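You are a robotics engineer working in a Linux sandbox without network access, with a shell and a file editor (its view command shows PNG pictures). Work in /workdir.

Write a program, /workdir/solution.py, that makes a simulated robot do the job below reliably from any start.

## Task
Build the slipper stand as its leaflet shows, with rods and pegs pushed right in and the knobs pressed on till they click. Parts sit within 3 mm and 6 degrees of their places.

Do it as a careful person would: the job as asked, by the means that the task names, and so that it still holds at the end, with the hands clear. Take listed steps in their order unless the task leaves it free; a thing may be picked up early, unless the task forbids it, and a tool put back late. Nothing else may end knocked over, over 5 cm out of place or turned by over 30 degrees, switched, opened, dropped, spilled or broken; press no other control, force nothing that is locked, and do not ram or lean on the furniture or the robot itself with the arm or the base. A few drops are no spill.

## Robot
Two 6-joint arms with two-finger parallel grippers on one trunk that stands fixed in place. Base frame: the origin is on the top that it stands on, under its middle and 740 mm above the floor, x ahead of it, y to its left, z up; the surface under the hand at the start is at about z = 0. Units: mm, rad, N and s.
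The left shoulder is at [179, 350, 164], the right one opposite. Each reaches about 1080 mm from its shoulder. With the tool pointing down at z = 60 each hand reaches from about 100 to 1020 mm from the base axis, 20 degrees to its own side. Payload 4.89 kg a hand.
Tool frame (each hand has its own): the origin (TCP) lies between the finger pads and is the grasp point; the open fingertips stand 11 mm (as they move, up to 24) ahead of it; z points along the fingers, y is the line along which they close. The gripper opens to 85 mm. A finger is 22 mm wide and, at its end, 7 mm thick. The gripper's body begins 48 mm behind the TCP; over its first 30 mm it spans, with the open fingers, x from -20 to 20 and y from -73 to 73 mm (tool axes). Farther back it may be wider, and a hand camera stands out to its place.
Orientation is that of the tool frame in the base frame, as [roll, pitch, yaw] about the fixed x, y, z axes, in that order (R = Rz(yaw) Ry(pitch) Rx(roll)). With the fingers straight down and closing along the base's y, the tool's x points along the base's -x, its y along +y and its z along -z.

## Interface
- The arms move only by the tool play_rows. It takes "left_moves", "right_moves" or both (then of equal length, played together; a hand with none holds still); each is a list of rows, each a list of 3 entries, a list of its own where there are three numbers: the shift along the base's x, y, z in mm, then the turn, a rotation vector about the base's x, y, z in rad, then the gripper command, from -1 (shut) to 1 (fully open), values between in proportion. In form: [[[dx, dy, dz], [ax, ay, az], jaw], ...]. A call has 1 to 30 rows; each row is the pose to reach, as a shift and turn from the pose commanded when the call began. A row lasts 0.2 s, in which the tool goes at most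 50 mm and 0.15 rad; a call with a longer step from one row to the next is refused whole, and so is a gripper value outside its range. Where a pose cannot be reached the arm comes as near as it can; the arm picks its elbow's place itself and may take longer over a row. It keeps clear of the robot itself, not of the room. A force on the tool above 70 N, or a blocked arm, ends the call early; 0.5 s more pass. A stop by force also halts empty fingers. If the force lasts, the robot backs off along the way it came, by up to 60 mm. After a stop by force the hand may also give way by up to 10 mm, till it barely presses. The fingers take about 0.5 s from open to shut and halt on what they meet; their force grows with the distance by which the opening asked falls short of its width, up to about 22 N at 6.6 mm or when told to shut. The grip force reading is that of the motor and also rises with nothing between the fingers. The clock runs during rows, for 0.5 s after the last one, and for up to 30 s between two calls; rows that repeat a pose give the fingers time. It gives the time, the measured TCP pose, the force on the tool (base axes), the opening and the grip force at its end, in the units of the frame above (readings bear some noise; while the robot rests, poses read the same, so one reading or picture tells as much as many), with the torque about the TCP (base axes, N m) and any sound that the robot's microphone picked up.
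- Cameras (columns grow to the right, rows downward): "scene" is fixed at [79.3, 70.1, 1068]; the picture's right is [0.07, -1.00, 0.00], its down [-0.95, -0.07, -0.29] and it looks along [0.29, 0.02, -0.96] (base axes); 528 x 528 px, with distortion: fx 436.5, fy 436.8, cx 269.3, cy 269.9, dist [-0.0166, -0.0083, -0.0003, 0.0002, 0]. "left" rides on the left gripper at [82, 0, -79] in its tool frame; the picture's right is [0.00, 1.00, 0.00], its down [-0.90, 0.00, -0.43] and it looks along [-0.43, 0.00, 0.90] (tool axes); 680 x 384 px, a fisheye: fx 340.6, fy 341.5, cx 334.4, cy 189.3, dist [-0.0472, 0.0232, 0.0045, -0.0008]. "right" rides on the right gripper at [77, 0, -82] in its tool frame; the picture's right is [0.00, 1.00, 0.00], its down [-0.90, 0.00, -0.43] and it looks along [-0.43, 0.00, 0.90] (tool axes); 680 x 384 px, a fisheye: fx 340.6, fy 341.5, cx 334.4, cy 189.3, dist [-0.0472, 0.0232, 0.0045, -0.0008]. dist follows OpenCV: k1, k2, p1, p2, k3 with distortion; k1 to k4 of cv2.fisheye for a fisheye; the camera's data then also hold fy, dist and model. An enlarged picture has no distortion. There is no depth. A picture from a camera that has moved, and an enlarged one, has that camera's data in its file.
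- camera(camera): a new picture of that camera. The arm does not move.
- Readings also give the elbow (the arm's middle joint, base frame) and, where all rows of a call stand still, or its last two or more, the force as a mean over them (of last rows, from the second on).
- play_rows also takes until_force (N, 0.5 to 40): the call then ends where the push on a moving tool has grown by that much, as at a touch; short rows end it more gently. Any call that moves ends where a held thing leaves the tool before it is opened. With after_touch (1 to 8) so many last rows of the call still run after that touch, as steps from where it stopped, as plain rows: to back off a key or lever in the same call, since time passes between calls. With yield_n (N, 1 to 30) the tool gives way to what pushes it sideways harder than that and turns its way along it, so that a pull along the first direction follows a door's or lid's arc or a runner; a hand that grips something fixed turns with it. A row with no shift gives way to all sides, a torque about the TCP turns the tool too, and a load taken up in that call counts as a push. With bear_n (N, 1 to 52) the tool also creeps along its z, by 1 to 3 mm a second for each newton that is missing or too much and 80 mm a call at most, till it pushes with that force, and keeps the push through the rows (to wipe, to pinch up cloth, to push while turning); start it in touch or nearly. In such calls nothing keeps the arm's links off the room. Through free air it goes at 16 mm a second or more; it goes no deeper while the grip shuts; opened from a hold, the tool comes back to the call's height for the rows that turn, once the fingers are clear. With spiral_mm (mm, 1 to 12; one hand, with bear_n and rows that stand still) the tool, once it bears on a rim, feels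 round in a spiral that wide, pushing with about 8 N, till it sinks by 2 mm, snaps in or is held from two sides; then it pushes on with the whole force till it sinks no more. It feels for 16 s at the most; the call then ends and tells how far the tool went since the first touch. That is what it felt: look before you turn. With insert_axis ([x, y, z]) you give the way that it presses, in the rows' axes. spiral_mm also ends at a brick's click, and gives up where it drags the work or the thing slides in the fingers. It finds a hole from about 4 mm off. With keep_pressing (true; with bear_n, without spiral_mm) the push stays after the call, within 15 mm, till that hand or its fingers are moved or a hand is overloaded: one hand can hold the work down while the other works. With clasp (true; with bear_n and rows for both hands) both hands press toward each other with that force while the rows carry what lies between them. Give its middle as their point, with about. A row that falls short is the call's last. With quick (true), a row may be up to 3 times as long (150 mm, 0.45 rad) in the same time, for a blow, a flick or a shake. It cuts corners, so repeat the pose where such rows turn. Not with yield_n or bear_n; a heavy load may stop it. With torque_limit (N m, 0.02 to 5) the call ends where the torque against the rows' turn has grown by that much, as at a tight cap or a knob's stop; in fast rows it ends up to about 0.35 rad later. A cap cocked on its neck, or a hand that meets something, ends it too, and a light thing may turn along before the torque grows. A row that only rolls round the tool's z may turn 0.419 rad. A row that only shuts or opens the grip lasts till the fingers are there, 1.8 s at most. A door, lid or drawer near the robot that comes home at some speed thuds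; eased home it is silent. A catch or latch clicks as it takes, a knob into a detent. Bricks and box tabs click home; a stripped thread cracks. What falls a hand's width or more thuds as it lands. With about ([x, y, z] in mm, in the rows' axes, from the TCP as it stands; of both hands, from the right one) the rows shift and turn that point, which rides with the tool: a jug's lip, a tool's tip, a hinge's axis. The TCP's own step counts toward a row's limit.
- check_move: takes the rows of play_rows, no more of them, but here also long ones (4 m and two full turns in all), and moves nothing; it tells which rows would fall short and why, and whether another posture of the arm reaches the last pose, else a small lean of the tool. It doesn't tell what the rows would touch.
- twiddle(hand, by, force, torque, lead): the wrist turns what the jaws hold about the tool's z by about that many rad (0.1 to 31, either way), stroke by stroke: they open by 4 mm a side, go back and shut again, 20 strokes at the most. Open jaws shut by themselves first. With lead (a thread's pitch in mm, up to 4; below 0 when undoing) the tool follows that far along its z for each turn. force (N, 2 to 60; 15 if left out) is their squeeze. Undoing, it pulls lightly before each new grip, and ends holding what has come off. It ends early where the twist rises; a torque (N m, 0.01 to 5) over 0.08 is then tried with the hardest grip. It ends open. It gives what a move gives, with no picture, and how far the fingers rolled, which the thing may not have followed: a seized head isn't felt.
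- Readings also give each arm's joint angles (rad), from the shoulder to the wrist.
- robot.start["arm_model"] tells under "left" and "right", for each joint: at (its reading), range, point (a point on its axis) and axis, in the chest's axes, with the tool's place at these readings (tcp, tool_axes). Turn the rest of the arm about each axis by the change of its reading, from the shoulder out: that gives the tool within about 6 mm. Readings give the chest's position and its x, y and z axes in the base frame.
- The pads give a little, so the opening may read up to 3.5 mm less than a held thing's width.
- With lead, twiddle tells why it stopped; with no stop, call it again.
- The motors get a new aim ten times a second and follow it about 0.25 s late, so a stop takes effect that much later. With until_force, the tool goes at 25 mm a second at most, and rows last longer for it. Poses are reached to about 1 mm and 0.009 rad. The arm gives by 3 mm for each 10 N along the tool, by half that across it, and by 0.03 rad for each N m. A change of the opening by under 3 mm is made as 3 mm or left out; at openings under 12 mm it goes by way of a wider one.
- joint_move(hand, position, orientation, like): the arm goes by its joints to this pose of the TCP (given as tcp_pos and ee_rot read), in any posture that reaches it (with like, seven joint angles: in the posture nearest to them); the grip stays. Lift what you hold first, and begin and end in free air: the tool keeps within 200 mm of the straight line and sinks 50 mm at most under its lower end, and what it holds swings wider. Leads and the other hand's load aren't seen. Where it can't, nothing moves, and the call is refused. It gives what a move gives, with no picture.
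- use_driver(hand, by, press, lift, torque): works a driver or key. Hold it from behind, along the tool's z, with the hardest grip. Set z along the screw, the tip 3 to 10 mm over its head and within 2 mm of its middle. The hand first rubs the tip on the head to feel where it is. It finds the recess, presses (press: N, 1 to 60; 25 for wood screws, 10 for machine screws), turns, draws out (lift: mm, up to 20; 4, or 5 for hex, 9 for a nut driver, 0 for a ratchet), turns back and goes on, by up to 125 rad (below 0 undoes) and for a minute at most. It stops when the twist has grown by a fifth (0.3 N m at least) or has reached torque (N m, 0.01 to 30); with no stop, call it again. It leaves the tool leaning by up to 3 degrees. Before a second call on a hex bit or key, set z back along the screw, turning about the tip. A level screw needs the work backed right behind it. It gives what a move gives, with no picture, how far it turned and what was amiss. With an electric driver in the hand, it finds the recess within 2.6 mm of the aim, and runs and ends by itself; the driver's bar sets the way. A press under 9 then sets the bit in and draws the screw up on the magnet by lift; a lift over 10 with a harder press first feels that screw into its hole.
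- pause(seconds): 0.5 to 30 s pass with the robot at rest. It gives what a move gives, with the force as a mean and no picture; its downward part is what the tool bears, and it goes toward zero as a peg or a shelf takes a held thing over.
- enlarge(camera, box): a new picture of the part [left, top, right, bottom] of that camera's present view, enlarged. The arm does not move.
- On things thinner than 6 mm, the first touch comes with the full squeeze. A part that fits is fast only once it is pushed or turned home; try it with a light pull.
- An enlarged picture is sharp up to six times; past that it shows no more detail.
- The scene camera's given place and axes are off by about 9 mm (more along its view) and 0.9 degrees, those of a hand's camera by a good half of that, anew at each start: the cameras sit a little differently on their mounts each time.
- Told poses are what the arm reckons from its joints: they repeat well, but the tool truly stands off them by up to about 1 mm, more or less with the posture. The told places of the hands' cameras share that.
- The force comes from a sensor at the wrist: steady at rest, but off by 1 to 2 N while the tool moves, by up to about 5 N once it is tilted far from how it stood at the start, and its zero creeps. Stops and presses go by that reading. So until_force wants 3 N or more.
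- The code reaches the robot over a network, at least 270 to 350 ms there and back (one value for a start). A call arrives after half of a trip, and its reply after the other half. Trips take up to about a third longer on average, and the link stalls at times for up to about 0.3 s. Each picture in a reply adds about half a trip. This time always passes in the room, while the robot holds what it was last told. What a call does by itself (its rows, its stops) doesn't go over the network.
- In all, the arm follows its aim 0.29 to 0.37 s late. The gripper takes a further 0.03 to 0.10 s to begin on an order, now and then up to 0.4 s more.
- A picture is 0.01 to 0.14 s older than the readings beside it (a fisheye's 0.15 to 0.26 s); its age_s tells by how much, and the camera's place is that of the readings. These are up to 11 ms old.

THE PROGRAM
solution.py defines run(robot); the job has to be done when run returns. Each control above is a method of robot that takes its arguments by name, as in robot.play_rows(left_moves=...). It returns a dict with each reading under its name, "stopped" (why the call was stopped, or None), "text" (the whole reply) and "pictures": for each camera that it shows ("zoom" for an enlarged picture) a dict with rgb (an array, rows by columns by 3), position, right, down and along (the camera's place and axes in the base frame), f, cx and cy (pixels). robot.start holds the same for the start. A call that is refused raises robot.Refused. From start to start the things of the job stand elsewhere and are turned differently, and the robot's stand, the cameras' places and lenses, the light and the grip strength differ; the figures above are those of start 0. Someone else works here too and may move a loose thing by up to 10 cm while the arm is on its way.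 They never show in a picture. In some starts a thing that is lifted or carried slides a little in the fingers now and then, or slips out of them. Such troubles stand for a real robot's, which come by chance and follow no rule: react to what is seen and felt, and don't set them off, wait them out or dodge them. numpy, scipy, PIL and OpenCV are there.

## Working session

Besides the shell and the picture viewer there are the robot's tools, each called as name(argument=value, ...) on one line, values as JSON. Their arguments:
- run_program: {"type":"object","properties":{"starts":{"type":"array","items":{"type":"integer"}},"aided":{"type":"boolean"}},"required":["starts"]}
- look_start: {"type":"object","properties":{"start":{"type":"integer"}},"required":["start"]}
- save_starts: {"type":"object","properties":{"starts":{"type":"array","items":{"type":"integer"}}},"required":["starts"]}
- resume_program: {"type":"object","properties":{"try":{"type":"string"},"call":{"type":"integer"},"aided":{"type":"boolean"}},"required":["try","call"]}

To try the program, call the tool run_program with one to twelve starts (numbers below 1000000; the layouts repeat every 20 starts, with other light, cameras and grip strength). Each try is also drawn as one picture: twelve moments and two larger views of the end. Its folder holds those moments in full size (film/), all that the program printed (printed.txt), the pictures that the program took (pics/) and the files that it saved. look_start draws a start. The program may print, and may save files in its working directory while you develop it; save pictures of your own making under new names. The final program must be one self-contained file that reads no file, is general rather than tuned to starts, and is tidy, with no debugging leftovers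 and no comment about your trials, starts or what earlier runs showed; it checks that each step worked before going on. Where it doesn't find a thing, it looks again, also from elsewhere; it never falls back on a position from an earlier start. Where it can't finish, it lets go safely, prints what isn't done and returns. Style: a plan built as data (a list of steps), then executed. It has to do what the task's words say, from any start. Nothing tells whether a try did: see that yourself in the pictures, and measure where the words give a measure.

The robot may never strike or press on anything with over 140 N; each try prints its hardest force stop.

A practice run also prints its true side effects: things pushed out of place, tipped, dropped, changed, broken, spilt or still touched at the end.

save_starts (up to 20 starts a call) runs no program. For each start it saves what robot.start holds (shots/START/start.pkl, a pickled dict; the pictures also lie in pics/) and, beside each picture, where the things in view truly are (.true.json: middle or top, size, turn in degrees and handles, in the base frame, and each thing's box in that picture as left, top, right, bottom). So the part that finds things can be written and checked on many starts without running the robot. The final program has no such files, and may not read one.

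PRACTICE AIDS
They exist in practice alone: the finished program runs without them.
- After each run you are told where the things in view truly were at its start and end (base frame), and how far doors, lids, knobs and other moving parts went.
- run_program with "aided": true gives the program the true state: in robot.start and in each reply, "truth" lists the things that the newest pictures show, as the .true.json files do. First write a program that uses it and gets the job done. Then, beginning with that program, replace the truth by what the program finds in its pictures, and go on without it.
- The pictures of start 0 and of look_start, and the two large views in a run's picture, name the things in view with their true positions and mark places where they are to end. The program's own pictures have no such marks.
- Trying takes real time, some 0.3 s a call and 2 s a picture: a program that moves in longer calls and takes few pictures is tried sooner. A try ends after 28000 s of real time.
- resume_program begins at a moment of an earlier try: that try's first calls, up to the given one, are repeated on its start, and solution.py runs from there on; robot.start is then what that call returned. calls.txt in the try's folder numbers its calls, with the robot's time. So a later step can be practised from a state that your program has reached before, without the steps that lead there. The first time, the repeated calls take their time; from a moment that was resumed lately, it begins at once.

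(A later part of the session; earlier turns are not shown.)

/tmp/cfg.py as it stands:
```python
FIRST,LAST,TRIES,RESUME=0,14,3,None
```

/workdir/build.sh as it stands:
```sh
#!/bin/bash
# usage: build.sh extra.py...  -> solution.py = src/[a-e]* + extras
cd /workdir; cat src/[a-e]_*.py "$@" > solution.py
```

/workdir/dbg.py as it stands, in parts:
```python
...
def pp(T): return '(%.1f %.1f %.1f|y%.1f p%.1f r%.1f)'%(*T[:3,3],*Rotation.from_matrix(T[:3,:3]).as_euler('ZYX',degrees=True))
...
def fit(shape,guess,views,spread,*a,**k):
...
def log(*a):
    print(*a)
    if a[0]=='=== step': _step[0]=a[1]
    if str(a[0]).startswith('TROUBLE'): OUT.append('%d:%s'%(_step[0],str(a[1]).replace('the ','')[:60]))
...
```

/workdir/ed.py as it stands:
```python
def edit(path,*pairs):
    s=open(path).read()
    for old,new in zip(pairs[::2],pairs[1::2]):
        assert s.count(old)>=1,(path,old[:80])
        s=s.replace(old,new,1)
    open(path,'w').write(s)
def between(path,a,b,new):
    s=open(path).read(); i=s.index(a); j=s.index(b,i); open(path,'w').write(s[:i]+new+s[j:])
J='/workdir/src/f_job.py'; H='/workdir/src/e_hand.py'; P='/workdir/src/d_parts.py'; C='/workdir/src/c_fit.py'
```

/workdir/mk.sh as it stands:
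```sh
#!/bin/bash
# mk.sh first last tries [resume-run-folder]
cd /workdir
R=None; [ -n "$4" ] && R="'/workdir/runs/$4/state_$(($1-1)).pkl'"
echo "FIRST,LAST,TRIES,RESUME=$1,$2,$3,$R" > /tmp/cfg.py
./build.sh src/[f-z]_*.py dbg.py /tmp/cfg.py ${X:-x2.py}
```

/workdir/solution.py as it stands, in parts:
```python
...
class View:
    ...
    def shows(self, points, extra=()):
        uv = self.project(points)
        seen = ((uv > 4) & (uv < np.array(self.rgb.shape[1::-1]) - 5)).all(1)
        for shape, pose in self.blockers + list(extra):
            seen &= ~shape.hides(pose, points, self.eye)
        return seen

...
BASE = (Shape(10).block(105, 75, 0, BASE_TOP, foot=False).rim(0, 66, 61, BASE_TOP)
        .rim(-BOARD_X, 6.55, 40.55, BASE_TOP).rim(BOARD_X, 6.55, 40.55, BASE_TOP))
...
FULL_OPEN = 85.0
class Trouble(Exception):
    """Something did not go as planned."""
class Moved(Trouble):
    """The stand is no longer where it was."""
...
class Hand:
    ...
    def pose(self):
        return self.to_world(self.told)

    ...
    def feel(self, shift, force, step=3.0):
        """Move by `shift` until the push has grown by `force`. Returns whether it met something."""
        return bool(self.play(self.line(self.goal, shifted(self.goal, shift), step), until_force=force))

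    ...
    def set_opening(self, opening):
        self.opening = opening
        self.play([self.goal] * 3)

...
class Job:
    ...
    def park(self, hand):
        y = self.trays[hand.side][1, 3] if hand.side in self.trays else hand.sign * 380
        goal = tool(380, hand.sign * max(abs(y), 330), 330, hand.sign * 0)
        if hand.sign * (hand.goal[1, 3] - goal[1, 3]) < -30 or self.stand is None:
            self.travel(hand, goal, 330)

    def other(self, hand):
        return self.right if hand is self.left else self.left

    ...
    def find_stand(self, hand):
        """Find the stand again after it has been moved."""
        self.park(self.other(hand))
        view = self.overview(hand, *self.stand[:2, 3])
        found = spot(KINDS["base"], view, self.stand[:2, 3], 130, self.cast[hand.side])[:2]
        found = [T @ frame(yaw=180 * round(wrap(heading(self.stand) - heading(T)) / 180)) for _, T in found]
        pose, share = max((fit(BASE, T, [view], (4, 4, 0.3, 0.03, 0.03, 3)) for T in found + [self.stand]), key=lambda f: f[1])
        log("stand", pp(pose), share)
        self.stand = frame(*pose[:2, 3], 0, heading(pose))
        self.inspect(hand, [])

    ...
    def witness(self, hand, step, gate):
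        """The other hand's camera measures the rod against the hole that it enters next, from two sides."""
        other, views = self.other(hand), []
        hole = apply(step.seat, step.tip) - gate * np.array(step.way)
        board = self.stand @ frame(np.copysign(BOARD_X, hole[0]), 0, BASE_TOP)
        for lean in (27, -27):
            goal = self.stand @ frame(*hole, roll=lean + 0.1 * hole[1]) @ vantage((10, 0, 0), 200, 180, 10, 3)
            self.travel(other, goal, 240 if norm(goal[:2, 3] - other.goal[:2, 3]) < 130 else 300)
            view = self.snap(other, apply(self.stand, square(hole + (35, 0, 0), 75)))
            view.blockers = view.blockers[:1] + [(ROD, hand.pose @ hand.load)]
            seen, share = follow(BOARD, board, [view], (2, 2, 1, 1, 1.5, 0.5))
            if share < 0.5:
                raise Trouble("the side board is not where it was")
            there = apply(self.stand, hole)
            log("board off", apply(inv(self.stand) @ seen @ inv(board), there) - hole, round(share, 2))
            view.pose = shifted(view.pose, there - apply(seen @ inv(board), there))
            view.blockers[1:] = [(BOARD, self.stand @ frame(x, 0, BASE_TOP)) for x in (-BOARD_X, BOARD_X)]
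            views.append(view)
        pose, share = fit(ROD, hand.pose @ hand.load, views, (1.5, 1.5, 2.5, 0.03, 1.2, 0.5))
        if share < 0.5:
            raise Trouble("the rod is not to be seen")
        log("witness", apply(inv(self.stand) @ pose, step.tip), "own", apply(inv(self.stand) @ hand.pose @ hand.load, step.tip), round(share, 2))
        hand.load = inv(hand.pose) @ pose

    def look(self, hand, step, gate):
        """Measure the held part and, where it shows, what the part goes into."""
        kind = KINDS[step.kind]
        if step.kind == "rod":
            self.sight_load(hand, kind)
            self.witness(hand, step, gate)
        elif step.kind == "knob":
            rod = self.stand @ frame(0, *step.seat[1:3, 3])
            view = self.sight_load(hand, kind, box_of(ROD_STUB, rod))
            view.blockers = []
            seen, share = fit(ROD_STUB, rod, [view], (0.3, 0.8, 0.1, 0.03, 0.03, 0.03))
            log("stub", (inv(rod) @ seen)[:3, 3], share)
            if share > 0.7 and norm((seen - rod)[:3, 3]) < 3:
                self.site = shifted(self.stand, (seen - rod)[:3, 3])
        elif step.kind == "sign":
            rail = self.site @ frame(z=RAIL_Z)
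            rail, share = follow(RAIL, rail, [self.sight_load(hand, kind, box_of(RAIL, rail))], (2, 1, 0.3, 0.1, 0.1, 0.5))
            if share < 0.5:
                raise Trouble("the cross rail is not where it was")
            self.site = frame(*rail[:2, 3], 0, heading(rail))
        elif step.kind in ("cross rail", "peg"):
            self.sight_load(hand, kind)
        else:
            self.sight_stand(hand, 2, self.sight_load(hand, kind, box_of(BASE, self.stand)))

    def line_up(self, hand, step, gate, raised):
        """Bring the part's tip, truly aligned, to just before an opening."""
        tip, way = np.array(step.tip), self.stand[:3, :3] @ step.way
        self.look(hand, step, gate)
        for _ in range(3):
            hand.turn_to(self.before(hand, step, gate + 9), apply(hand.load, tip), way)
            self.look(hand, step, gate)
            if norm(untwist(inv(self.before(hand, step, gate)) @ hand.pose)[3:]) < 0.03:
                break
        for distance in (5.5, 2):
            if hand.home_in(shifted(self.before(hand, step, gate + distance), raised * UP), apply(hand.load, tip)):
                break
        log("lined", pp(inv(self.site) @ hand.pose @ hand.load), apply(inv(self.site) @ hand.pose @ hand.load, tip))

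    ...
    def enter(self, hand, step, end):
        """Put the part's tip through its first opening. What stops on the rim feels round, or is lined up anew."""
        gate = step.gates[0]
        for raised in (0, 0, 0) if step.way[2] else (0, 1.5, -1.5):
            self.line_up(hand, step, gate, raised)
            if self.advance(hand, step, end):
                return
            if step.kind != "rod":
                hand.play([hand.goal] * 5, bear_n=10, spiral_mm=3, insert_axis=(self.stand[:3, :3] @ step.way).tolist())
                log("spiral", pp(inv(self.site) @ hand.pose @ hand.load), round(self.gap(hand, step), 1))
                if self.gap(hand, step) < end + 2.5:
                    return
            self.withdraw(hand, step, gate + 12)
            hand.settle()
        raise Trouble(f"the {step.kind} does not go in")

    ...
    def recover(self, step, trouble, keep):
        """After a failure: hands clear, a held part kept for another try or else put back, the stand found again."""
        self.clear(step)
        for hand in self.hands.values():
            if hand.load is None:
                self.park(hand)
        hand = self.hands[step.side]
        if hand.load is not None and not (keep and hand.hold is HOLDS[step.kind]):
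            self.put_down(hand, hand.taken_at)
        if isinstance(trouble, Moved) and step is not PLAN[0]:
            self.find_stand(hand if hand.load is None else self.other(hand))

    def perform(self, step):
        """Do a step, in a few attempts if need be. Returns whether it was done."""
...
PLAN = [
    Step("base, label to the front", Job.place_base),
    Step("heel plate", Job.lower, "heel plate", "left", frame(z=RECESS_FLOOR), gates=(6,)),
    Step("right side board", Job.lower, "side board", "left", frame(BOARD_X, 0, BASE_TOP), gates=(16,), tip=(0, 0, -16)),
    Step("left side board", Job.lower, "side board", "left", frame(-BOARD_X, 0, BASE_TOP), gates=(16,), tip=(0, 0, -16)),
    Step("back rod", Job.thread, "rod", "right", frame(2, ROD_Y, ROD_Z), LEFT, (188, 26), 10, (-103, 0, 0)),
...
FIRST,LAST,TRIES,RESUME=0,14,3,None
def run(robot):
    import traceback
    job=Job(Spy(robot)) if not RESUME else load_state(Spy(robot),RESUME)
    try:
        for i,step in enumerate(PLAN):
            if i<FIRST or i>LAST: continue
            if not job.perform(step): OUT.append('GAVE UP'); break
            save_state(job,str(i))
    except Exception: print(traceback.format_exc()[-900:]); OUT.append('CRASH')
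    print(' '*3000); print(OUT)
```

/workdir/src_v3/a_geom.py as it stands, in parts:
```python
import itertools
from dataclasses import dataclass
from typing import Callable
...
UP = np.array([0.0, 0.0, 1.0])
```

```bash
cd /workdir; ls runs | head -20; ls runs/001*/pics runs/002*/pics | head -60; df -h /workdir | tail -1; du -sh runs
```

```text
002_start0
003_start0
004_start0
005_start0
006_start14
007_start1
007_start14
007_start8
008_start0
009_start0
010_start0
011_start0
012_start0
013_start0
014_start0
015_start0
016_start0
017_start0
018_start0
019_start0
runs/002_start0/pics:
000_left.json
000_left.png
000_right.json
000_right.png
000_scene.json
000_scene.png
001_zoom.json
001_zoom.png
002_zoom.json
002_zoom.png
003_zoom.json
003_zoom.png
004_zoom.json
004_zoom.png
005_zoom.json
005_zoom.png
/dev/vda        252G  8.5G   73G  11% /
7.1G	runsls: cannot access 'runs/001*/pics': No such file or directory
```

look_start(start=14)

```text
t: 0.0
left_tcp_pos: [556.2, 73.0, 344.4]
left_ee_rot: [3.141, 0.0, 3.141]
left_contact_force: [0.0, 0.0, 0.0]
left_ft_torque: [0.0, 0.0, 0.0]
left_gripper_width: 85.2
left_finger_force: 0.0
left_joint angles: [0.387, 0.234, 0.0, 1.314, 1.548, 1.571, 0.387]
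left_elbow: [148.7, 375.8, 577.0]
right_tcp_pos: [445.1, -341.7, 301.5]
right_ee_rot: [3.14, 0.0, 3.139]
right_contact_force: [0.0, 0.0, 0.0]
right_ft_torque: [0.0, 0.0, 0.0]
right_gripper_width: 85.2
right_finger_force: 0.1
right_joint angles: [-0.148, -0.291, 0.0, 1.932, 1.641, 1.569, -0.147]
right_elbow: [-58.9, -395.0, 571.1]
chest position: [-0.1, -0.1, 164.1]
chest axes: [[1.0, 0.0004, 0.0], [-0.0004, 1.0, 0.0], [0.0, 0.0, 1.0]]
pictures: runs/038_start14/pics/000_scene.png, runs/038_start14/pics/000_right.png, runs/038_start14/pics/000_left.png
```

```bash
cd /workdir; ls runs/002_start0/pics runs/003_start0/pics | grep png | tr '\n' ' '; python - <<'EOF'
from PIL import Image
import glob
fs=sorted(glob.glob('/workdir/runs/002_start0/pics/*zoom.png'))
print(len(fs))
W=Image.new('RGB',(4*340,((len(fs)+3)//4)*340))
for i,f in enumerate(fs):
    im=Image.open(f); im.thumbnail((340,340)); W.paste(im,((i%4)*340,(i//4)*340))
W.save('/tmp/m.png'); print(W.size)
EOF
```

```text
000_left.png 000_right.png 000_scene.png 001_zoom.png 002_zoom.png 003_zoom.png 004_zoom.png 005_zoom.png 000_left.png 000_right.png 000_scene.png 003_right.png 004_zoom.png 005_zoom.png 007_zoom.png 009_right.png 010_zoom.png 5
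(1360, 680)
```

View /tmp/m.png

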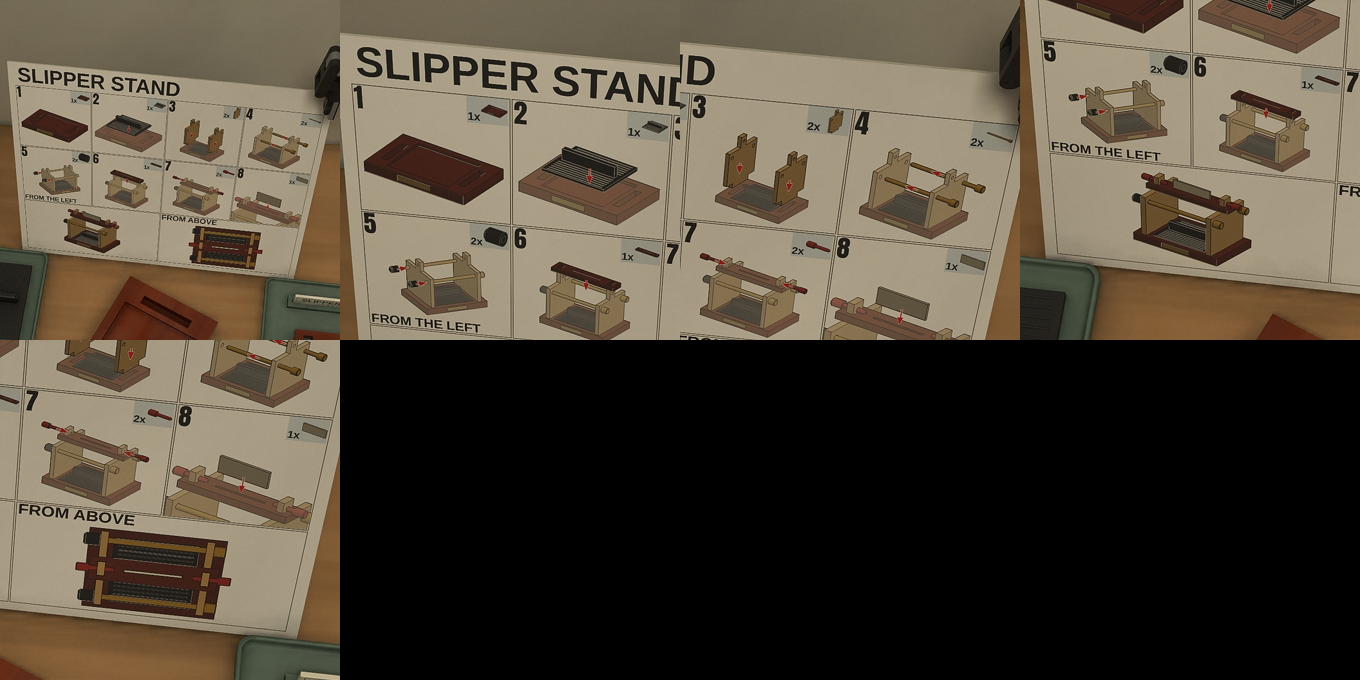

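```bash
cd /workdir; for r in runs/02[5-9]_* runs/03[0-7]_*; do grep -h "^TROUBLE" $r/printed.txt 2>/dev/null | sort -u | sed "s/TROUBLE //"; done | sort | uniq -c | sort -rn; ls -d runs/02[5-9]_* runs/03[0-7]_* | wc -l; for r in runs/03[67]_*; do echo -n "$r: "; grep -c "spiral_mm" $r/printed.txt | tr '\n' ' ';  awk '/^=== step/{s=$3} /^spiral/{printf "%s ", s}' $r/printed.txt; echo -n " | stub "; grep "^stub" $r/printed.txt | awk '{gsub(/[\[\]]/," "); printf "%.1f/%.1f ", $3, $NF}'; echo; done
```

```text
      6 the base is not where it was
      4 the knob does not go in
      4 the fingers do not get round the cross rail
      2 the rod does not go in
      2 the peg is not where it was
      2 the peg is not in the hand
      2 the peg is not in its seat
      2 the left hand was stopped: out of reach
      2 it found no way there; nothing moved
      1 the sign does not go in
      1 the side board does not go in
      1 the rod is stuck
      1 the rod is out of reach
      1 the right hand was stopped: stopped in row 8 (right hand): the force on the tool passed its limit at 70 N (the readings are from after the stop); the commanded pose is now the measured one
      1 the right hand was stopped: stopped in row 5 (right hand): the held thing left the tool; the commanded pose is now the measured one
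      1 the right hand was stopped: stopped in row 5 (right hand): the force on the tool changed by as much as was asked; the commanded pose now lies on the row's line, as far along as the tool got
      1 the right hand was stopped: stopped in row 3 (right hand): the force on the tool changed by as much as was asked; the commanded pose now lies on the row's line, as far along as the tool got
      1 the right hand was stopped: stopped in row 2 (right hand): the force on the tool changed by as much as was asked; the commanded pose now lies on the row's line, as far along as the tool got
      1 the right hand was stopped: stopped in row 11 (right hand): the held thing left the tool; the commanded pose is now the measured one
      1 the peg is not in the hand as it was
      1 the left hand was stopped: stopped in row 9 (left hand): the arm was blocked; the commanded pose is now the measured one
      1 the left hand was stopped: stopped in row 6 (left hand): the held thing left the tool; the commanded pose is now the measured one
      1 the left hand was stopped: stopped in row 4 (left hand): the force on the tool passed its limit at 88 N (the readings are from after the stop); the commanded pose is now the measured one
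      1 the knob did not snap on
      1 the fingers do not get round the rod
      1 the cross rail is not where it was
      1 something is in the fingers' way
      1 no peg is to be seen
      1 in recovery the left hand was stopped: out of reach
      1 in recovery it found no way there; nothing moved
      1 a side board leans
      1 a peg is not right in
58
runs/036_start23: 2 1 3  | stub 
runs/036_start24: 0  | stub 
runs/036_start25: 3 7 7 9  | stub 
runs/036_start26: 4 1 2 3 6  | stub 
runs/036_start27: 0  | stub 
runs/036_start28: 6 1 6 6 6 7 7  | stub 
runs/036_start29: 1 9  | stub 
runs/036_start30: 2 1 2  | stub 
runs/036_start31: 1 13  | stub 
runs/036_start32: 1 3  | stub 
runs/036_start33: 2 1 7  | stub 
runs/036_start34: 2 1 2  | stub 
runs/037_start20: 9 1 2 13 13 13 13 13 13 13  | stub 1.1/1.0 1.3/1.0 1.8/1.0 1.8/1.0 
runs/037_start21: 0  | stub 0.6/1.0 0.7/1.0 1.5/1.0 1.4/1.0 
runs/037_start22: 2 1 7  | stub -0.0/1.0 -0.1/1.0 0.3/1.0 0.0/1.0 
runs/037_start35: 0  | stub -0.8/1.0 -0.8/1.0 -0.2/1.0 -0.3/0.9 
runs/037_start36: 3 1 2 7  | stub 0.2/1.0 0.1/1.0 0.5/1.0 0.4/1.0 
runs/037_start37: 1 1  | stub -0.6/1.0 -0.5/1.0 -0.2/1.0 -0.1/1.0 
runs/037_start38: 1 9  | stub 0.3/1.0 0.3/1.0 0.1/1.0 0.2/1.0 
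runs/037_start39: 2 2 6  | stub -0.1/1.0 -0.1/1.0 0.9/0.9 0.8/0.9 
runs/037_start45: 2 1 3  | stub -0.3/1.0 -0.0/1.0 0.3/1.0 0.3/1.0 
runs/037_start48: 1 7  | stub -0.1/1.0 0.1/1.0 -0.1/1.0 -0.1/1.0 
runs/037_start49: 0  | stub -0.4/1.0 -0.7/1.0 0.9/1.0 1.0/1.0 
runs/037_start54: 0  | stub 0.4/0.9 0.3/0.9 0.1/1.0 0.4/0.9 
```

```bash
cd /workdir; cp -r src src_v4; cat > /tmp/e.py <<'EOF'
from ed import *
edit(J,
'''    def line_up(self, hand, step, gate, raised):''','''    def line_up(self, hand, step, gate, aside):''',
'''gate + distance), raised * UP)''','''gate + distance), aside)''',
'''        for raised in (0, 0, 0) if step.way[2] else (0, 1.5, -1.5):
            self.line_up(hand, step, gate, raised)
''','''        least_known = self.stand[:3, 0] if step.way[2] else UP
        for aside in (0, 1.5, -1.5):
            self.line_up(hand, step, gate, aside * least_known)
''',
'''raise Trouble("the side board is not where it was")''','''raise Moved("the side board is not where it was")''',
'''raise Trouble("the cross rail is not where it was")''','''raise Moved("the cross rail is not where it was")''',
'''        pose, share = max((fit(BASE, T, [view], (4, 4, 0.3, 0.03, 0.03, 3)) for T in found + [self.stand]), key=lambda f: f[1])
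        log("stand", pp(pose), share)
''','''        pose, _ = max((fit(BASE, T, [view], (4, 4, 0.3, 0.03, 0.03, 3)) for T in found + [self.stand]), key=lambda f: f[1])
        log("stand", pp(pose))
''',
'''        if isinstance(trouble, Moved) and step is not PLAN[0]:
            self.find_stand(hand if hand.load is None else self.other(hand))
''','''        if step is not PLAN[0] and (isinstance(trouble, Moved) or not keep):
            watcher = hand if hand.load is None else self.other(hand)
            self.find_stand(watcher)
            self.park(watcher)

    def let_go(self):
        """Lower what is still held until it rests, open the fingers and rise."""
        for hand in self.hands.values():
            if hand.load is not None:
                hand.feel(-hand.pose[2, 3] * UP, 4, 4)
                hand.set_opening(min(FULL_OPEN, hand.width + 15))
                hand.feel(80 * UP, 15, 6)
''',
'''hand.sign * max(abs(y), 330), 330, hand.sign * 0)''','''hand.sign * max(abs(y), 330), 330)''')
open('/workdir/src/g_run.py','w').write('''

def run(robot):
    job = Job(robot)
    for number, step in enumerate(PLAN):
        if not job.perform(step):
            job.let_go()
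            print("Not done: " + "; ".join(left.title for left in PLAN[number:]))
            return
    print("The slipper stand is built.")
''')
edit('/workdir/src/a_geom.py','import itertools\n','''"""Builds the slipper stand as its leaflet shows.

The hands' cameras find each part by its colour and outline and measure its pose by fitting its edges.
PLAN, at the end, lists the steps. Each one fetches a part, lines it up by sight, puts it in by feel and
checks it; a step that fails is begun again from what the cameras then show.
"""
import itertools
''')
EOF
python /tmp/e.py; cat > final.sh <<'EOF'
#!/bin/bash
cd /workdir; cat src/[a-z]_*.py | grep -vE '^\s*log\(' > solution.py; python -m py_compile solution.py; python -m pyflakes solution.py 2>/dev/null; grep -nE '\blog\(|pp\(' solution.py | grep -v 'np\.log'; wc -l solution.py
EOF
chmod +x final.sh; ./final.sh; awk 'length>125' solution.py | wc -l; cat dbg.py | head -70
```

```text
1526 solution.py
4
import pickle, os
np.set_printoptions(precision=2,suppress=True,linewidth=200)
def pp(T): return '(%.1f %.1f %.1f|y%.1f p%.1f r%.1f)'%(*T[:3,3],*Rotation.from_matrix(T[:3,:3]).as_euler('ZYX',degrees=True))
class Spy:
    """logs calls, saves pictures and the job's state"""
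    def __init__(s,robot): s.r=robot; s.start=robot.start; s.n=0; s.Refused=robot.Refused; s.truth=None
    def __getattr__(s,k):
        f=getattr(s.r,k)
        def g(**kw):
            r=f(**kw); s.n+=1; s.truth=r.get('truth',s.truth)
            if k=='play_rows':
                h='left' if 'left_moves' in kw else 'right'
                o={a:b for a,b in kw.items() if not a.endswith('moves')}
                extra=[l for l in r['text'].split('\n') if not l.startswith(('left_','right_','chest','t:','head pan','right joints','left joints'))]
                print('   #%d %s n%d'%(s.n,h[0],len(kw[h+'_moves'])),o or '',r[h+'_tcp_pos'],'F',r[h+'_contact_force'],'M',r[h+'_ft_torque'],'w',r[h+'_gripper_width'],' / '.join(extra).replace('the force on the tool changed by as much as was asked; the commanded pose now lies on the row\'s line, as far along as the tool got','TOUCH')[:330])
            return r
        return g
_fit=fit; _nfit=[0]
def fit(shape,guess,views,spread,*a,**k):
    r=_fit(shape,guess,views,spread,*a,**k); _nfit[0]+=1
    name=[n for n,v in globals().items() if v is shape and n.isupper()]; name=name[0] if name else 'X'
    d=untwist(inv(guess)@r[0])
    print('   fit%03d %s%s %s %.2f'%(_nfit[0],name,'~'*bool(k),pp(r[0]),r[1]))
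    out=[]
    for v in views:
        out.append(dict(jpg=cv2.imencode('.jpg',v.rgb,[1,93])[1],pose=v.pose,f=v.f,centre=v.centre,blockers=[(b.solids,T) for b,T in v.blockers]))
    pickle.dump(dict(name=name,guess=guess,spread=spread,views=out,pose=r[0],share=r[1]),open('fit%03d.pkl'%_nfit[0],'wb'))
    return r
OUT=[]; _step=[0]
def log(*a):
    print(*a)
    if a[0]=='=== step': _step[0]=a[1]
    if str(a[0]).startswith('TROUBLE'): OUT.append('%d:%s'%(_step[0],str(a[1]).replace('the ','')[:60]))
def load_state(robot,path):
    d,hs=pickle.load(open(path,'rb'))
    job=Job.__new__(Job); job.__dict__.update(d); job.robot=robot; job.hands={}
    for s,v in hs.items():
        h=Hand.__new__(Hand); h.__dict__.update(v); h.robot=robot; job.hands[s]=h
        L=View.__new__(View); L.__dict__.update(v['lens']); h.lens=L
    job.left,job.right=job.hands['left'],job.hands['right']
    robot.n=d.get('ncall',248)
    job.left_at=[]; job.failed_grips=[]; job.mounted=[PLAN[i] for i in d['mounted_i']]
    return job
def save_state(job,tag):
    d={k:v for k,v in job.__dict__.items() if k not in('robot','hands','left','right','mounted')}
    d['ncall']=job.robot.n
    d['mounted_i']=[PLAN.index(s) for s in job.mounted]
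    hs={s:{k:(v if k!='lens' else {a:b for a,b in v.__dict__.items() if a!='tones'}) for k,v in h.__dict__.items() if k not in('robot','reply','hold')} for s,h in job.hands.items()}
    print('STATE',tag,'after call',job.robot.n)
    pickle.dump((d,hs),open('state_%s.pkl'%tag,'wb'))
```

```bash
cd /workdir; ./mk.sh 0 14 3; python -m py_compile solution.py
```

```text
(no output)
```

run_program(starts=[40,41,42,43,44,46,47,50,51,52,53,55])

```text
start 40: the program ran to its end; ended at 1022 s after 600 calls; force stops 0; side effects: none; picture: runs/039_start40/film.png
truly, at the start (base frame, mm): slipper stand base middle [355.0, 124.0, 12.0], turned -25.0 degrees; heel plate middle [436.0, 367.0, 20.0], turned -93.0 degrees; cross rail middle [388.0, -201.0, 20.0], turned -93.0 degrees; slipper sign middle [460.0, -145.0, 22.0], turned -93.0 degrees; side board middle [439.0, 539.0, 86.0], turned -93.0 degrees; brass rod middle [277.0, -199.0, 22.0], turned -3.0 degrees; locking peg middle [310.0, 353.0, 22.0], turned 178.0 degrees; side board middle [436.0, 479.0, 86.0], turned -93.0 degrees; brass rod middle [322.0, -201.0, 22.0], turned -3.0 degrees; locking peg middle [454.0, -285.0, 22.0], turned -174.0 degrees; rod knob middle [319.0, 515.0, 22.0], turned -2.0 degrees; rod knob middle [316.0, 445.0, 22.0], turned -2.0 degrees; slipper stand leaflet middle [606.0, 104.0, 133.0], turned -93.0 degrees; rod tray middle [369.0, -201.0, 10.0], turned -93.0 degrees; board tray middle [399.0, 429.0, 11.0], turned -93.0 degrees
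truly, at the end (base frame, mm): slipper stand base middle [408.0, 115.0, 12.0], turned -96.0 degrees; heel plate middle [407.0, 115.0, 33.0], turned -95.0 degrees; cross rail middle [409.0, 114.0, 141.0], turned -96.0 degrees; slipper sign middle [409.0, 114.0, 155.0], turned -96.0 degrees; side board middle [416.0, 195.0, 88.0], turned -95.0 degrees; brass rod middle [462.0, 107.0, 115.0], turned -5.0 degrees; locking peg middle [417.0, 204.0, 152.0], turned 176.0 degrees; side board middle [400.0, 34.0, 88.0], turned -95.0 degrees; brass rod middle [354.0, 117.0, 115.0], turned -5.0 degrees; locking peg middle [400.0, 25.0, 152.0], turned 175.0 degrees; rod knob middle [364.0, 219.0, 115.0], turned -5.0 degrees; rod knob middle [471.0, 209.0, 115.0], turned -5.0 degrees; board tray middle [399.0, 429.0, 11.0], turned -93.0 degrees; rod tray middle [369.0, -201.0, 10.0], turned -93.0 degrees
                                                                                                                                                                                                                                                                                                                                                                                                                                                                                                                                                                                                                                                                                                                                                                                                                                                                                                                                                                                                                                                                                                                                                                                                                                                                                                                                                                                                                                                                                                                                                  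                                                                                                                                                                                                                                                                                                                                                                                                                                                                                                                                                                                                                                                                                                                                                                                                                                                                                                                                                                                                       
['1:fingers do not get round heel plate']

start 41: the program ran to its end; ended at 1008 s after 599 calls; force stops 0; side effects: none; picture: runs/039_start41/film.png
truly, at the start (base frame, mm): slipper stand base middle [236.0, 58.0, 12.0], turned -25.0 degrees; heel plate middle [409.0, 282.0, 20.0], turned -87.0 degrees; cross rail middle [424.0, -205.0, 19.0], turned -72.0 degrees; slipper sign middle [487.0, -224.0, 22.0], turned -87.0 degrees; side board middle [394.0, 454.0, 86.0], turned -87.0 degrees; brass rod middle [310.0, -297.0, 22.0], turned 3.0 degrees; locking peg middle [285.0, 255.0, 22.0], turned -176.0 degrees; side board middle [397.0, 394.0, 86.0], turned -87.0 degrees; brass rod middle [355.0, -294.0, 22.0], turned 3.0 degrees; locking peg middle [495.0, -364.0, 22.0], turned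 -169.0 degrees; rod knob middle [277.0, 417.0, 22.0], turned 4.0 degrees; rod knob middle [281.0, 347.0, 22.0], turned 4.0 degrees; slipper stand leaflet middle [605.0, 38.0, 133.0], turned -87.0 degrees; rod tray middle [402.0, -289.0, 10.0], turned -87.0 degrees; board tray middle [365.0, 340.0, 11.0], turned -87.0 degrees; blue plug middle [571.0, -698.0, 8.0], turned -90.0 degrees
truly, at the end (base frame, mm): slipper stand base middle [396.0, 28.0, 12.0], turned -88.0 degrees; heel plate middle [396.0, 28.0, 33.0], turned -88.0 degrees; cross rail middle [396.0, 27.0, 141.0], turned -88.0 degrees; slipper sign middle [396.0, 27.0, 155.0], turned -88.0 degrees; side board middle [393.0, 109.0, 88.0], turned -88.0 degrees; brass rod middle [342.0, 23.0, 115.0], turned 2.0 degrees; locking peg middle [393.0, 117.0, 152.0], turned -178.0 degrees; side board middle [399.0, -53.0, 88.0], turned -88.0 degrees; brass rod middle [449.0, 27.0, 115.0], turned 2.0 degrees; locking peg middle [399.0, -63.0, 152.0], turned 2.0 degrees; rod knob middle [338.0, 126.0, 115.0], turned -178.0 degrees; rod knob middle [446.0, 130.0, 115.0], turned -178.0 degrees; board tray middle [366.0, 341.0, 11.0], turned -87.0 degrees; rod tray middle [402.0, -289.0, 10.0], turned -87.0 degrees; slipper stand leaflet middle [606.0, 38.0, 133.0], turned -87.0 degrees
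                                                                                                                                                                                                                                                                                                                                                                                                                                                                                                                                                                                                                                                                                                                                                                                                                                                                                                                                                                                                                                                                                                                                                                                                                                                                                                                                                                                                                                                                                                                                                                                                                                                                                                                                                                                                                                                                                                                                                                                                                                                                                                                                                                                                                                                                                                                                                                                                                                                                                                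                                                         
['11:fingers did not close on peg alone']

start 42: the program ran to its end; ended at 1018 s after 589 calls; force stops 0; side effects: none; picture: runs/039_start42/film.png
truly, at the start (base frame, mm): slipper stand base middle [200.0, 41.0, 12.0], turned 100.0 degrees; heel plate middle [458.0, 282.0, 20.0], turned -97.0 degrees; cross rail middle [371.0, -282.0, 20.0], turned -97.0 degrees; slipper sign middle [448.0, -230.0, 22.0], turned -97.0 degrees; side board middle [473.0, 453.0, 86.0], turned -97.0 degrees; brass rod middle [261.0, -272.0, 22.0], turned -7.0 degrees; locking peg middle [332.0, 276.0, 22.0], turned 174.0 degrees; side board middle [466.0, 394.0, 86.0], turned -97.0 degrees; brass rod middle [306.0, -277.0, 22.0], turned -6.0 degrees; locking peg middle [432.0, -369.0, 22.0], turned -178.0 degrees; rod knob middle [352.0, 438.0, 22.0], turned -6.0 degrees; rod knob middle [344.0, 368.0, 22.0], turned -6.0 degrees; slipper stand leaflet middle [610.0, 8.0, 133.0], turned -97.0 degrees; board tray middle [425.0, 346.0, 11.0], turned -97.0 degrees; rod tray middle [353.0, -280.0, 10.0], turned -97.0 degrees; blue plug middle [571.0, -697.0, 8.0], turned -90.0 degrees
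truly, at the end (base frame, mm): slipper stand base middle [399.0, 35.0, 12.0], turned -96.0 degrees; heel plate middle [399.0, 35.0, 33.0], turned -97.0 degrees; cross rail middle [400.0, 34.0, 141.0], turned -96.0 degrees; slipper sign middle [400.0, 34.0, 155.0], turned -96.0 degrees; side board middle [407.0, 115.0, 88.0], turned -96.0 degrees; brass rod middle [452.0, 26.0, 115.0], turned 174.0 degrees; locking peg middle [408.0, 124.0, 152.0], turned 175.0 degrees; side board middle [391.0, -46.0, 88.0], turned -96.0 degrees; brass rod middle [345.0, 37.0, 115.0], turned 174.0 degrees; locking peg middle [390.0, -55.0, 152.0], turned 174.0 degrees; rod knob middle [356.0, 139.0, 115.0], turned -6.0 degrees; rod knob middle [462.0, 128.0, 115.0], turned -6.0 degrees; board tray middle [425.0, 346.0, 11.0], turned -97.0 degrees; rod tray middle [354.0, -280.0, 10.0], turned -96.0 degrees
                                                                                                                                                                                                                                                                                                                                                                                                                                                                                                                                                                                                                                                                                                                                                                                                                                                                                                                                                                                                                                                                                                                                                                                                                                                                                                                                                                                                                                                                                                                                                    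                                                                                                                                                                                                                                                                                                                                                                                                                                                                                                                                                                                                                                                                                                                                                                                                                                                                                                                                                                                                                                            
[]

start 43: the program ran to its end; ended at 1046 s after 601 calls; force stops 0; side effects: none; picture: runs/039_start43/film.png
truly, at the start (base frame, mm): slipper stand base middle [260.0, 59.0, 12.0], turned -166.0 degrees; heel plate middle [379.0, 336.0, 20.0], turned -88.0 degrees; cross rail middle [374.0, -235.0, 20.0], turned -88.0 degrees; slipper sign middle [443.0, -173.0, 22.0], turned -88.0 degrees; side board middle [369.0, 507.0, 86.0], turned -88.0 degrees; brass rod middle [264.0, -241.0, 22.0], turned 2.0 degrees; locking peg middle [255.0, 312.0, 22.0], turned -178.0 degrees; side board middle [371.0, 447.0, 86.0], turned -88.0 degrees; brass rod middle [309.0, -239.0, 22.0], turned 2.0 degrees; locking peg middle [447.0, -313.0, 22.0], turned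 -170.0 degrees; rod knob middle [251.0, 475.0, 22.0], turned 2.0 degrees; rod knob middle [253.0, 404.0, 22.0], turned 2.0 degrees; rod tray middle [356.0, -235.0, 10.0], turned -88.0 degrees; board tray middle [337.0, 394.0, 11.0], turned -88.0 degrees; slipper stand leaflet middle [569.0, 86.0, 133.0], turned -88.0 degrees
truly, at the end (base frame, mm): slipper stand base middle [362.0, 82.0, 12.0], turned -88.0 degrees; heel plate middle [362.0, 81.0, 33.0], turned -88.0 degrees; cross rail middle [361.0, 82.0, 141.0], turned -88.0 degrees; slipper sign middle [361.0, 82.0, 155.0], turned -88.0 degrees; side board middle [358.0, 163.0, 88.0], turned -88.0 degrees; brass rod middle [308.0, 77.0, 115.0], turned 2.0 degrees; locking peg middle [358.0, 172.0, 152.0], turned -178.0 degrees; side board middle [364.0, 1.0, 88.0], turned -88.0 degrees; brass rod middle [415.0, 81.0, 115.0], turned 2.0 degrees; locking peg middle [365.0, -8.0, 152.0], turned -178.0 degrees; rod knob middle [303.0, 179.0, 115.0], turned -178.0 degrees; rod knob middle [411.0, 184.0, 115.0], turned -178.0 degrees; board tray middle [337.0, 394.0, 11.0], turned -88.0 degrees; rod tray middle [357.0, -235.0, 10.0], turned -88.0 degrees; slipper stand leaflet middle [569.0, 86.0, 133.0], turned -88.0 degrees
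                                                                                                                                                                                                                                                                                                                                                                                                                                                                                                                                                                                                                                                                                                                                                                                                                                                                                                                                                                                                                                                                                                                                                                                                                                                                                                                                                                                                                                                                                                                                                                                                                                                                                                                                                                                                                                                                                                                                                                                                                                                                                                                                                                                                                                                                                                                                                                                                                                                                                                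                                
['1:left hand was stopped: stopped in row 4 (left hand): held th']

start 44: the program ran to its end; ended at 1012 s after 570 calls; force stops 0; side effects: none; picture: runs/039_start44/film.png
truly, at the start (base frame, mm): slipper stand base middle [307.0, -22.0, 12.0], turned -56.0 degrees; heel plate middle [433.0, 231.0, 20.0], turned -91.0 degrees; cross rail middle [399.0, -338.0, 20.0], turned -91.0 degrees; slipper sign middle [470.0, -280.0, 22.0], turned -91.0 degrees; side board middle [432.0, 403.0, 86.0], turned -91.0 degrees; brass rod middle [289.0, -338.0, 22.0], turned -1.0 degrees; locking peg middle [308.0, 214.0, 22.0], turned 179.0 degrees; side board middle [430.0, 343.0, 86.0], turned -91.0 degrees; brass rod middle [334.0, -339.0, 22.0], turned -1.0 degrees; locking peg middle [468.0, -420.0, 22.0], turned -173.0 degrees; rod knob middle [312.0, 376.0, 22.0], turned -1.0 degrees; rod knob middle [311.0, 306.0, 22.0], turned -1.0 degrees; slipper stand leaflet middle [610.0, -28.0, 133.0], turned -91.0 degrees; rod tray middle [381.0, -338.0, 10.0], turned -91.0 degrees; board tray middle [394.0, 292.0, 11.0], turned -91.0 degrees
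truly, at the end (base frame, mm): slipper stand base middle [406.0, -20.0, 12.0], turned -94.0 degrees; heel plate middle [405.0, -20.0, 33.0], turned -93.0 degrees; cross rail middle [406.0, -20.0, 141.0], turned -94.0 degrees; slipper sign middle [406.0, -20.0, 155.0], turned -94.0 degrees; side board middle [411.0, 60.0, 88.0], turned -93.0 degrees; brass rod middle [459.0, -26.0, 115.0], turned -4.0 degrees; locking peg middle [412.0, 69.0, 152.0], turned 177.0 degrees; side board middle [400.0, -101.0, 88.0], turned -93.0 degrees; brass rod middle [352.0, -20.0, 115.0], turned -4.0 degrees; locking peg middle [399.0, -110.0, 152.0], turned 175.0 degrees; rod knob middle [359.0, 83.0, 115.0], turned -4.0 degrees; rod knob middle [466.0, 76.0, 115.0], turned -3.0 degrees; rod tray middle [381.0, -338.0, 10.0], turned -91.0 degrees; board tray middle [394.0, 292.0, 11.0], turned -91.0 degrees; slipper stand leaflet middle [610.0, -28.0, 133.0], turned -91.0 degrees
                                                                                                                                                                                                                                                                                                                                                                                                                                                                                                                                                                                                                                                                                                                                                                                                                                                                                                                                                                                                                                                                                                                                                                                                                                                                                                                                                                                                                                                                        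                                                                                                                                                                                                                                                                                                                                                                                                                                                                                                                                                                                                                                                                                                                                                                                                                                                                                                                                                                                                                                                                                                                        
[]

start 46: the program ran to its end; ended at 1047 s after 604 calls; force stops 0; side effects: none; picture: runs/039_start46/film.png
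truly, at the start (base frame, mm): slipper stand base middle [220.0, 102.0, 12.0], turned 12.0 degrees; heel plate middle [402.0, 344.0, 20.0], turned -92.0 degrees; cross rail middle [355.0, -225.0, 20.0], turned -92.0 degrees; slipper sign middle [427.0, -168.0, 22.0], turned -92.0 degrees; side board middle [404.0, 516.0, 86.0], turned -93.0 degrees; brass rod middle [244.0, -222.0, 22.0], turned -2.0 degrees; locking peg middle [276.0, 329.0, 22.0], turned 178.0 degrees; side board middle [401.0, 456.0, 86.0], turned -92.0 degrees; brass rod middle [289.0, -224.0, 22.0], turned -2.0 degrees; locking peg middle [421.0, -307.0, 22.0], turned -174.0 degrees; rod knob middle [284.0, 492.0, 22.0], turned -2.0 degrees; rod knob middle [281.0, 422.0, 22.0], turned -2.0 degrees; slipper stand leaflet middle [572.0, 81.0, 133.0], turned -92.0 degrees; rod tray middle [337.0, -224.0, 10.0], turned -92.0 degrees; board tray middle [364.0, 406.0, 11.0], turned -93.0 degrees
truly, at the end (base frame, mm): slipper stand base middle [367.0, 86.0, 12.0], turned -96.0 degrees; heel plate middle [368.0, 85.0, 33.0], turned -96.0 degrees; cross rail middle [367.0, 86.0, 141.0], turned -96.0 degrees; slipper sign middle [367.0, 85.0, 155.0], turned -96.0 degrees; side board middle [376.0, 166.0, 88.0], turned -96.0 degrees; brass rod middle [421.0, 78.0, 115.0], turned -6.0 degrees; locking peg middle [376.0, 175.0, 152.0], turned 174.0 degrees; side board middle [359.0, 6.0, 88.0], turned -96.0 degrees; brass rod middle [313.0, 90.0, 115.0], turned -6.0 degrees; locking peg middle [357.0, -4.0, 152.0], turned 174.0 degrees; rod knob middle [324.0, 192.0, 115.0], turned -6.0 degrees; rod knob middle [431.0, 180.0, 115.0], turned 174.0 degrees; board tray middle [364.0, 406.0, 11.0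], turned -93.0 degrees; rod tray middle [337.0, -224.0, 10.0], turned -92.0 degrees; slipper stand leaflet middle [572.0, 81.0, 133.0], turned -92.0 degrees
                                                                                                                                                                                                                                                                                                                                                                                                                                                                                                                                                                                                                                                                                                                                                                                                                                                                                                                                                                                                                                                                                                                                                                                                                                                                                                                                                                                                                                                                                                                                                                                                                                                                                                                                                                                                                                                                                                                                                                                                                                                                                                                                                                                                                                                                                                                                  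                                                                                                                                                                                                                               
['0:no grip on base is in reach']

start 47: the program ran to its end; ended at 980 s after 587 calls; force stops 0; side effects: none; picture: runs/039_start47/film.png
truly, at the start (base frame, mm): slipper stand base middle [276.0, 97.0, 12.0], turned 156.0 degrees; heel plate middle [378.0, 348.0, 20.0], turned -89.0 degrees; cross rail middle [366.0, -223.0, 20.0], turned -89.0 degrees; slipper sign middle [435.0, -162.0, 22.0], turned -89.0 degrees; side board middle [370.0, 519.0, 86.0], turned -89.0 degrees; brass rod middle [256.0, -227.0, 22.0], turned 1.0 degrees; locking peg middle [253.0, 325.0, 22.0], turned -178.0 degrees; side board middle [371.0, 459.0, 86.0], turned -89.0 degrees; brass rod middle [301.0, -226.0, 22.0], turned 1.0 degrees; locking peg middle [438.0, -301.0, 22.0], turned -171.0 degrees; rod knob middle [251.0, 488.0, 22.0], turned 1.0 degrees; rod knob middle [253.0, 418.0, 22.0], turned 1.0 degrees; board tray middle [337.0, 407.0, 11.0], turned -89.0 degrees; rod tray middle [348.0, -223.0, 10.0], turned -89.0 degrees; slipper stand leaflet middle [564.0, 96.0, 133.0], turned -89.0 degrees
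truly, at the end (base frame, mm): slipper stand base middle [358.0, 93.0, 12.0], turned -88.0 degrees; heel plate middle [358.0, 94.0, 33.0], turned -88.0 degrees; cross rail middle [359.0, 93.0, 141.0], turned -89.0 degrees; slipper sign middle [358.0, 92.0, 155.0], turned -89.0 degrees; side board middle [356.0, 174.0, 88.0], turned -89.0 degrees; brass rod middle [412.0, 91.0, 115.0], turned 1.0 degrees; locking peg middle [357.0, 183.0, 152.0], turned 1.0 degrees; side board middle [361.0, 12.0, 88.0], turned -88.0 degrees; brass rod middle [304.0, 88.0, 115.0], turned 2.0 degrees; locking peg middle [361.0, 3.0, 152.0], turned 1.0 degrees; rod knob middle [301.0, 191.0, 115.0], turned -178.0 degrees; rod knob middle [409.0, 194.0, 115.0], turned -178.0 degrees; board tray middle [337.0, 407.0, 11.0], turned -89.0 degrees; rod tray middle [348.0, -223.0, 10.0], turned -89.0 degrees; slipper stand leaflet middle [564.0, 96.0, 133.0], turned -89.0 degrees
                                                                                                                                                                                                                                                                                                                                                                                                                                                                                                                                                                                                                                                                                                                                                                                                                                                                                                                                                                                                                                                                                                                                                                                                                                                                                                                                                                                                                                                                                  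                                                                                                                                                                                                                                                                                                                                                                                                                                                                                                                                                                                                                                                                                                                                                                                                                                                                                                                                                                                                                                                                                                              
[]

start 50: the program ran to its end; ended at 895 s after 544 calls; force stops 0; side effects: none; picture: runs/039_start50/film.png
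truly, at the start (base frame, mm): slipper stand base middle [364.0, 156.0, 12.0], turned -84.0 degrees; heel plate middle [409.0, 391.0, 20.0], turned -90.0 degrees; cross rail middle [389.0, -179.0, 20.0], turned -90.0 degrees; slipper sign middle [458.0, -119.0, 22.0], turned -90.0 degrees; side board middle [404.0, 563.0, 86.0], turned -90.0 degrees; brass rod middle [278.0, -181.0, 22.0], turned 0.0 degrees; locking peg middle [284.0, 371.0, 22.0], turned -179.0 degrees; side board middle [404.0, 503.0, 86.0], turned -90.0 degrees; brass rod middle [323.0, -181.0, 22.0], turned 0.0 degrees; locking peg middle [459.0, -259.0, 22.0], turned -172.0 degrees; rod knob middle [285.0, 534.0, 22.0], turned 0.0 degrees; rod knob middle [285.0, 464.0, 22.0], turned 1.0 degrees; board tray middle [369.0, 451.0, 11.0], turned -90.0 degrees; slipper stand leaflet middle [592.0, 137.0, 133.0], turned -90.0 degrees; rod tray middle [370.0, -179.0, 10.0], turned -90.0 degrees
truly, at the end (base frame, mm): slipper stand base middle [378.0, 129.0, 12.0], turned -89.0 degrees; heel plate middle [378.0, 129.0, 33.0], turned -88.0 degrees; cross rail middle [380.0, 129.0, 141.0], turned -89.0 degrees; slipper sign middle [380.0, 129.0, 155.0], turned -89.0 degrees; side board middle [377.0, 210.0, 88.0], turned -89.0 degrees; brass rod middle [325.0, 125.0, 115.0], turned 2.0 degrees; locking peg middle [377.0, 219.0, 152.0], turned 1.0 degrees; side board middle [381.0, 48.0, 88.0], turned -89.0 degrees; brass rod middle [432.0, 128.0, 115.0], turned 1.0 degrees; locking peg middle [381.0, 39.0, 152.0], turned -178.0 degrees; rod knob middle [322.0, 228.0, 115.0], turned 2.0 degrees; rod knob middle [430.0, 230.0, 115.0], turned -179.0 degrees; board tray middle [369.0, 451.0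, 11.0], turned -90.0 degrees; rod tray middle [371.0, -179.0, 10.0], turned -90.0 degrees; slipper stand leaflet middle [592.0, 137.0, 133.0], turned -90.0 degrees
                                                                                                                                                                                                                                                                                                                                                                                                                                                                                                                                                                                                                                                                                                                                                                                                                                                                                                                                                                                                                                                                                                                                                                                                                                                                                                                                                                                                                                                                                                                                                                                                                                                                                                                                                                                                                                                                                                                                                                                                                                                                                                                                                                                                                                                                                                                           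                                                                                                                                                                                                                                                                     
[]

start 51: the program ran to its end; ended at 1050 s after 571 calls; force stops 0; side effects: none; picture: runs/039_start51/film.png
truly, at the start (base frame, mm): slipper stand base middle [233.0, 54.0, 12.0], turned -134.0 degrees; heel plate middle [423.0, 324.0, 20.0], turned -90.0 degrees; cross rail middle [398.0, -246.0, 20.0], turned -90.0 degrees; slipper sign middle [469.0, -187.0, 22.0], turned -90.0 degrees; side board middle [419.0, 496.0, 86.0], turned -90.0 degrees; brass rod middle [288.0, -248.0, 22.0], turned 0.0 degrees; locking peg middle [298.0, 304.0, 22.0], turned -180.0 degrees; side board middle [419.0, 436.0, 86.0], turned -90.0 degrees; brass rod middle [333.0, -248.0, 22.0], turned 0.0 degrees; locking peg middle [468.0, -327.0, 22.0], turned -172.0 degrees; rod knob middle [300.0, 467.0, 22.0], turned 0.0 degrees; rod knob middle [300.0, 397.0, 22.0], turned 0.0 degrees; slipper stand leaflet middle [604.0, 68.0, 133.0], turned -90.0 degrees; rod tray middle [380.0, -246.0, 10.0], turned -90.0 degrees; board tray middle [383.0, 384.0, 11.0], turned -90.0 degrees
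truly, at the end (base frame, mm): slipper stand base middle [395.0, 66.0, 12.0], turned -83.0 degrees; heel plate middle [395.0, 66.0, 33.0], turned -83.0 degrees; cross rail middle [396.0, 66.0, 141.0], turned -83.0 degrees; slipper sign middle [396.0, 65.0, 155.0], turned -83.0 degrees; side board middle [385.0, 147.0, 88.0], turned -83.0 degrees; brass rod middle [449.0, 70.0, 115.0], turned 7.0 degrees; locking peg middle [384.0, 155.0, 152.0], turned -173.0 degrees; side board middle [405.0, -14.0, 88.0], turned -83.0 degrees; brass rod middle [342.0, 58.0, 115.0], turned 7.0 degrees; locking peg middle [407.0, -23.0, 152.0], turned -173.0 degrees; rod knob middle [329.0, 160.0, 115.0], turned -173.0 degrees; rod knob middle [436.0, 172.0, 115.0], turned -173.0 degrees; board tray middle [383.0, 384.0, 11.0], turned -90.0 degrees; rod tray middle [380.0, -246.0, 10.0], turned -90.0 degrees
                                                                                                                                                                                                                                                                                                                                                                                                                                                                                                                                                                                                                                                                                                                                                                                                                                                                                                                                                                                                                                                                                                                                                                                                                                                                                                                                                                                                                                                                                                                                                  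                                                                                                                                                                                                                                                                                                                                                                                                                                                                                                                                                                                                                                                                                                                                                                                                                                                                                                                                                                                                                                              
[]

start 52: the program ran to its end; ended at 961 s after 556 calls; force stops 0; side effects: none; picture: runs/039_start52/film.png
truly, at the start (base frame, mm): slipper stand base middle [242.0, -7.0, 12.0], turned -43.0 degrees; heel plate middle [409.0, 259.0, 20.0], turned -86.0 degrees; cross rail middle [427.0, -311.0, 20.0], turned -86.0 degrees; slipper sign middle [493.0, -246.0, 22.0], turned -86.0 degrees; side board middle [392.0, 431.0, 86.0], turned -86.0 degrees; brass rod middle [317.0, -321.0, 22.0], turned 4.0 degrees; locking peg middle [286.0, 231.0, 22.0], turned -175.0 degrees; side board middle [397.0, 371.0, 86.0], turned -86.0 degrees; brass rod middle [362.0, -318.0, 22.0], turned 4.0 degrees; locking peg middle [503.0, -386.0, 22.0], turned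 -168.0 degrees; rod knob middle [276.0, 393.0, 22.0], turned 4.0 degrees; rod knob middle [281.0, 323.0, 22.0], turned 4.0 degrees; slipper stand leaflet middle [609.0, 18.0, 133.0], turned -86.0 degrees; rod tray middle [409.0, -312.0, 10.0], turned -86.0 degrees; blue plug middle [571.0, -698.0, 8.0], turned -90.0 degrees; board tray middle [365.0, 317.0, 11.0], turned -86.0 degrees
truly, at the end (base frame, mm): slipper stand base middle [400.0, 8.0, 12.0], turned -88.0 degrees; heel plate middle [399.0, 8.0, 33.0], turned -88.0 degrees; cross rail middle [401.0, 9.0, 141.0], turned -88.0 degrees; slipper sign middle [401.0, 10.0, 155.0], turned -88.0 degrees; side board middle [398.0, 89.0, 88.0], turned -88.0 degrees; brass rod middle [347.0, 4.0, 115.0], turned 2.0 degrees; locking peg middle [398.0, 99.0, 152.0], turned -179.0 degrees; side board middle [403.0, -72.0, 88.0], turned -88.0 degrees; brass rod middle [454.0, 8.0, 115.0], turned 2.0 degrees; locking peg middle [404.0, -81.0, 152.0], turned 3.0 degrees; rod knob middle [344.0, 107.0, 115.0], turned -178.0 degrees; rod knob middle [450.0, 110.0, 115.0], turned -178.0 degrees; board tray middle [365.0, 317.0, 11.0], turned -86.0 degrees; rod tray middle [409.0, -312.0, 10.0], turned -86.0 degrees
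                                                                                                                                                                                                                                                                                                                                                                                                                                                                                                                                                                                                                                                                                                                                                                                                                                                                                                                                                                                                                                                                                                                                                                                                                                                                                                                                                                                                                                                                                                                                                                                                                                                                                                                                                                                                                                                                                                                                                                                                                                                                                                                                                                                                                                                                                                                                                                                                                                                                                                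                                                                                                
[]

start 53: the program ran to its end; ended at 1014 s after 610 calls; force stops 0; side effects: none; picture: runs/039_start53/film.png
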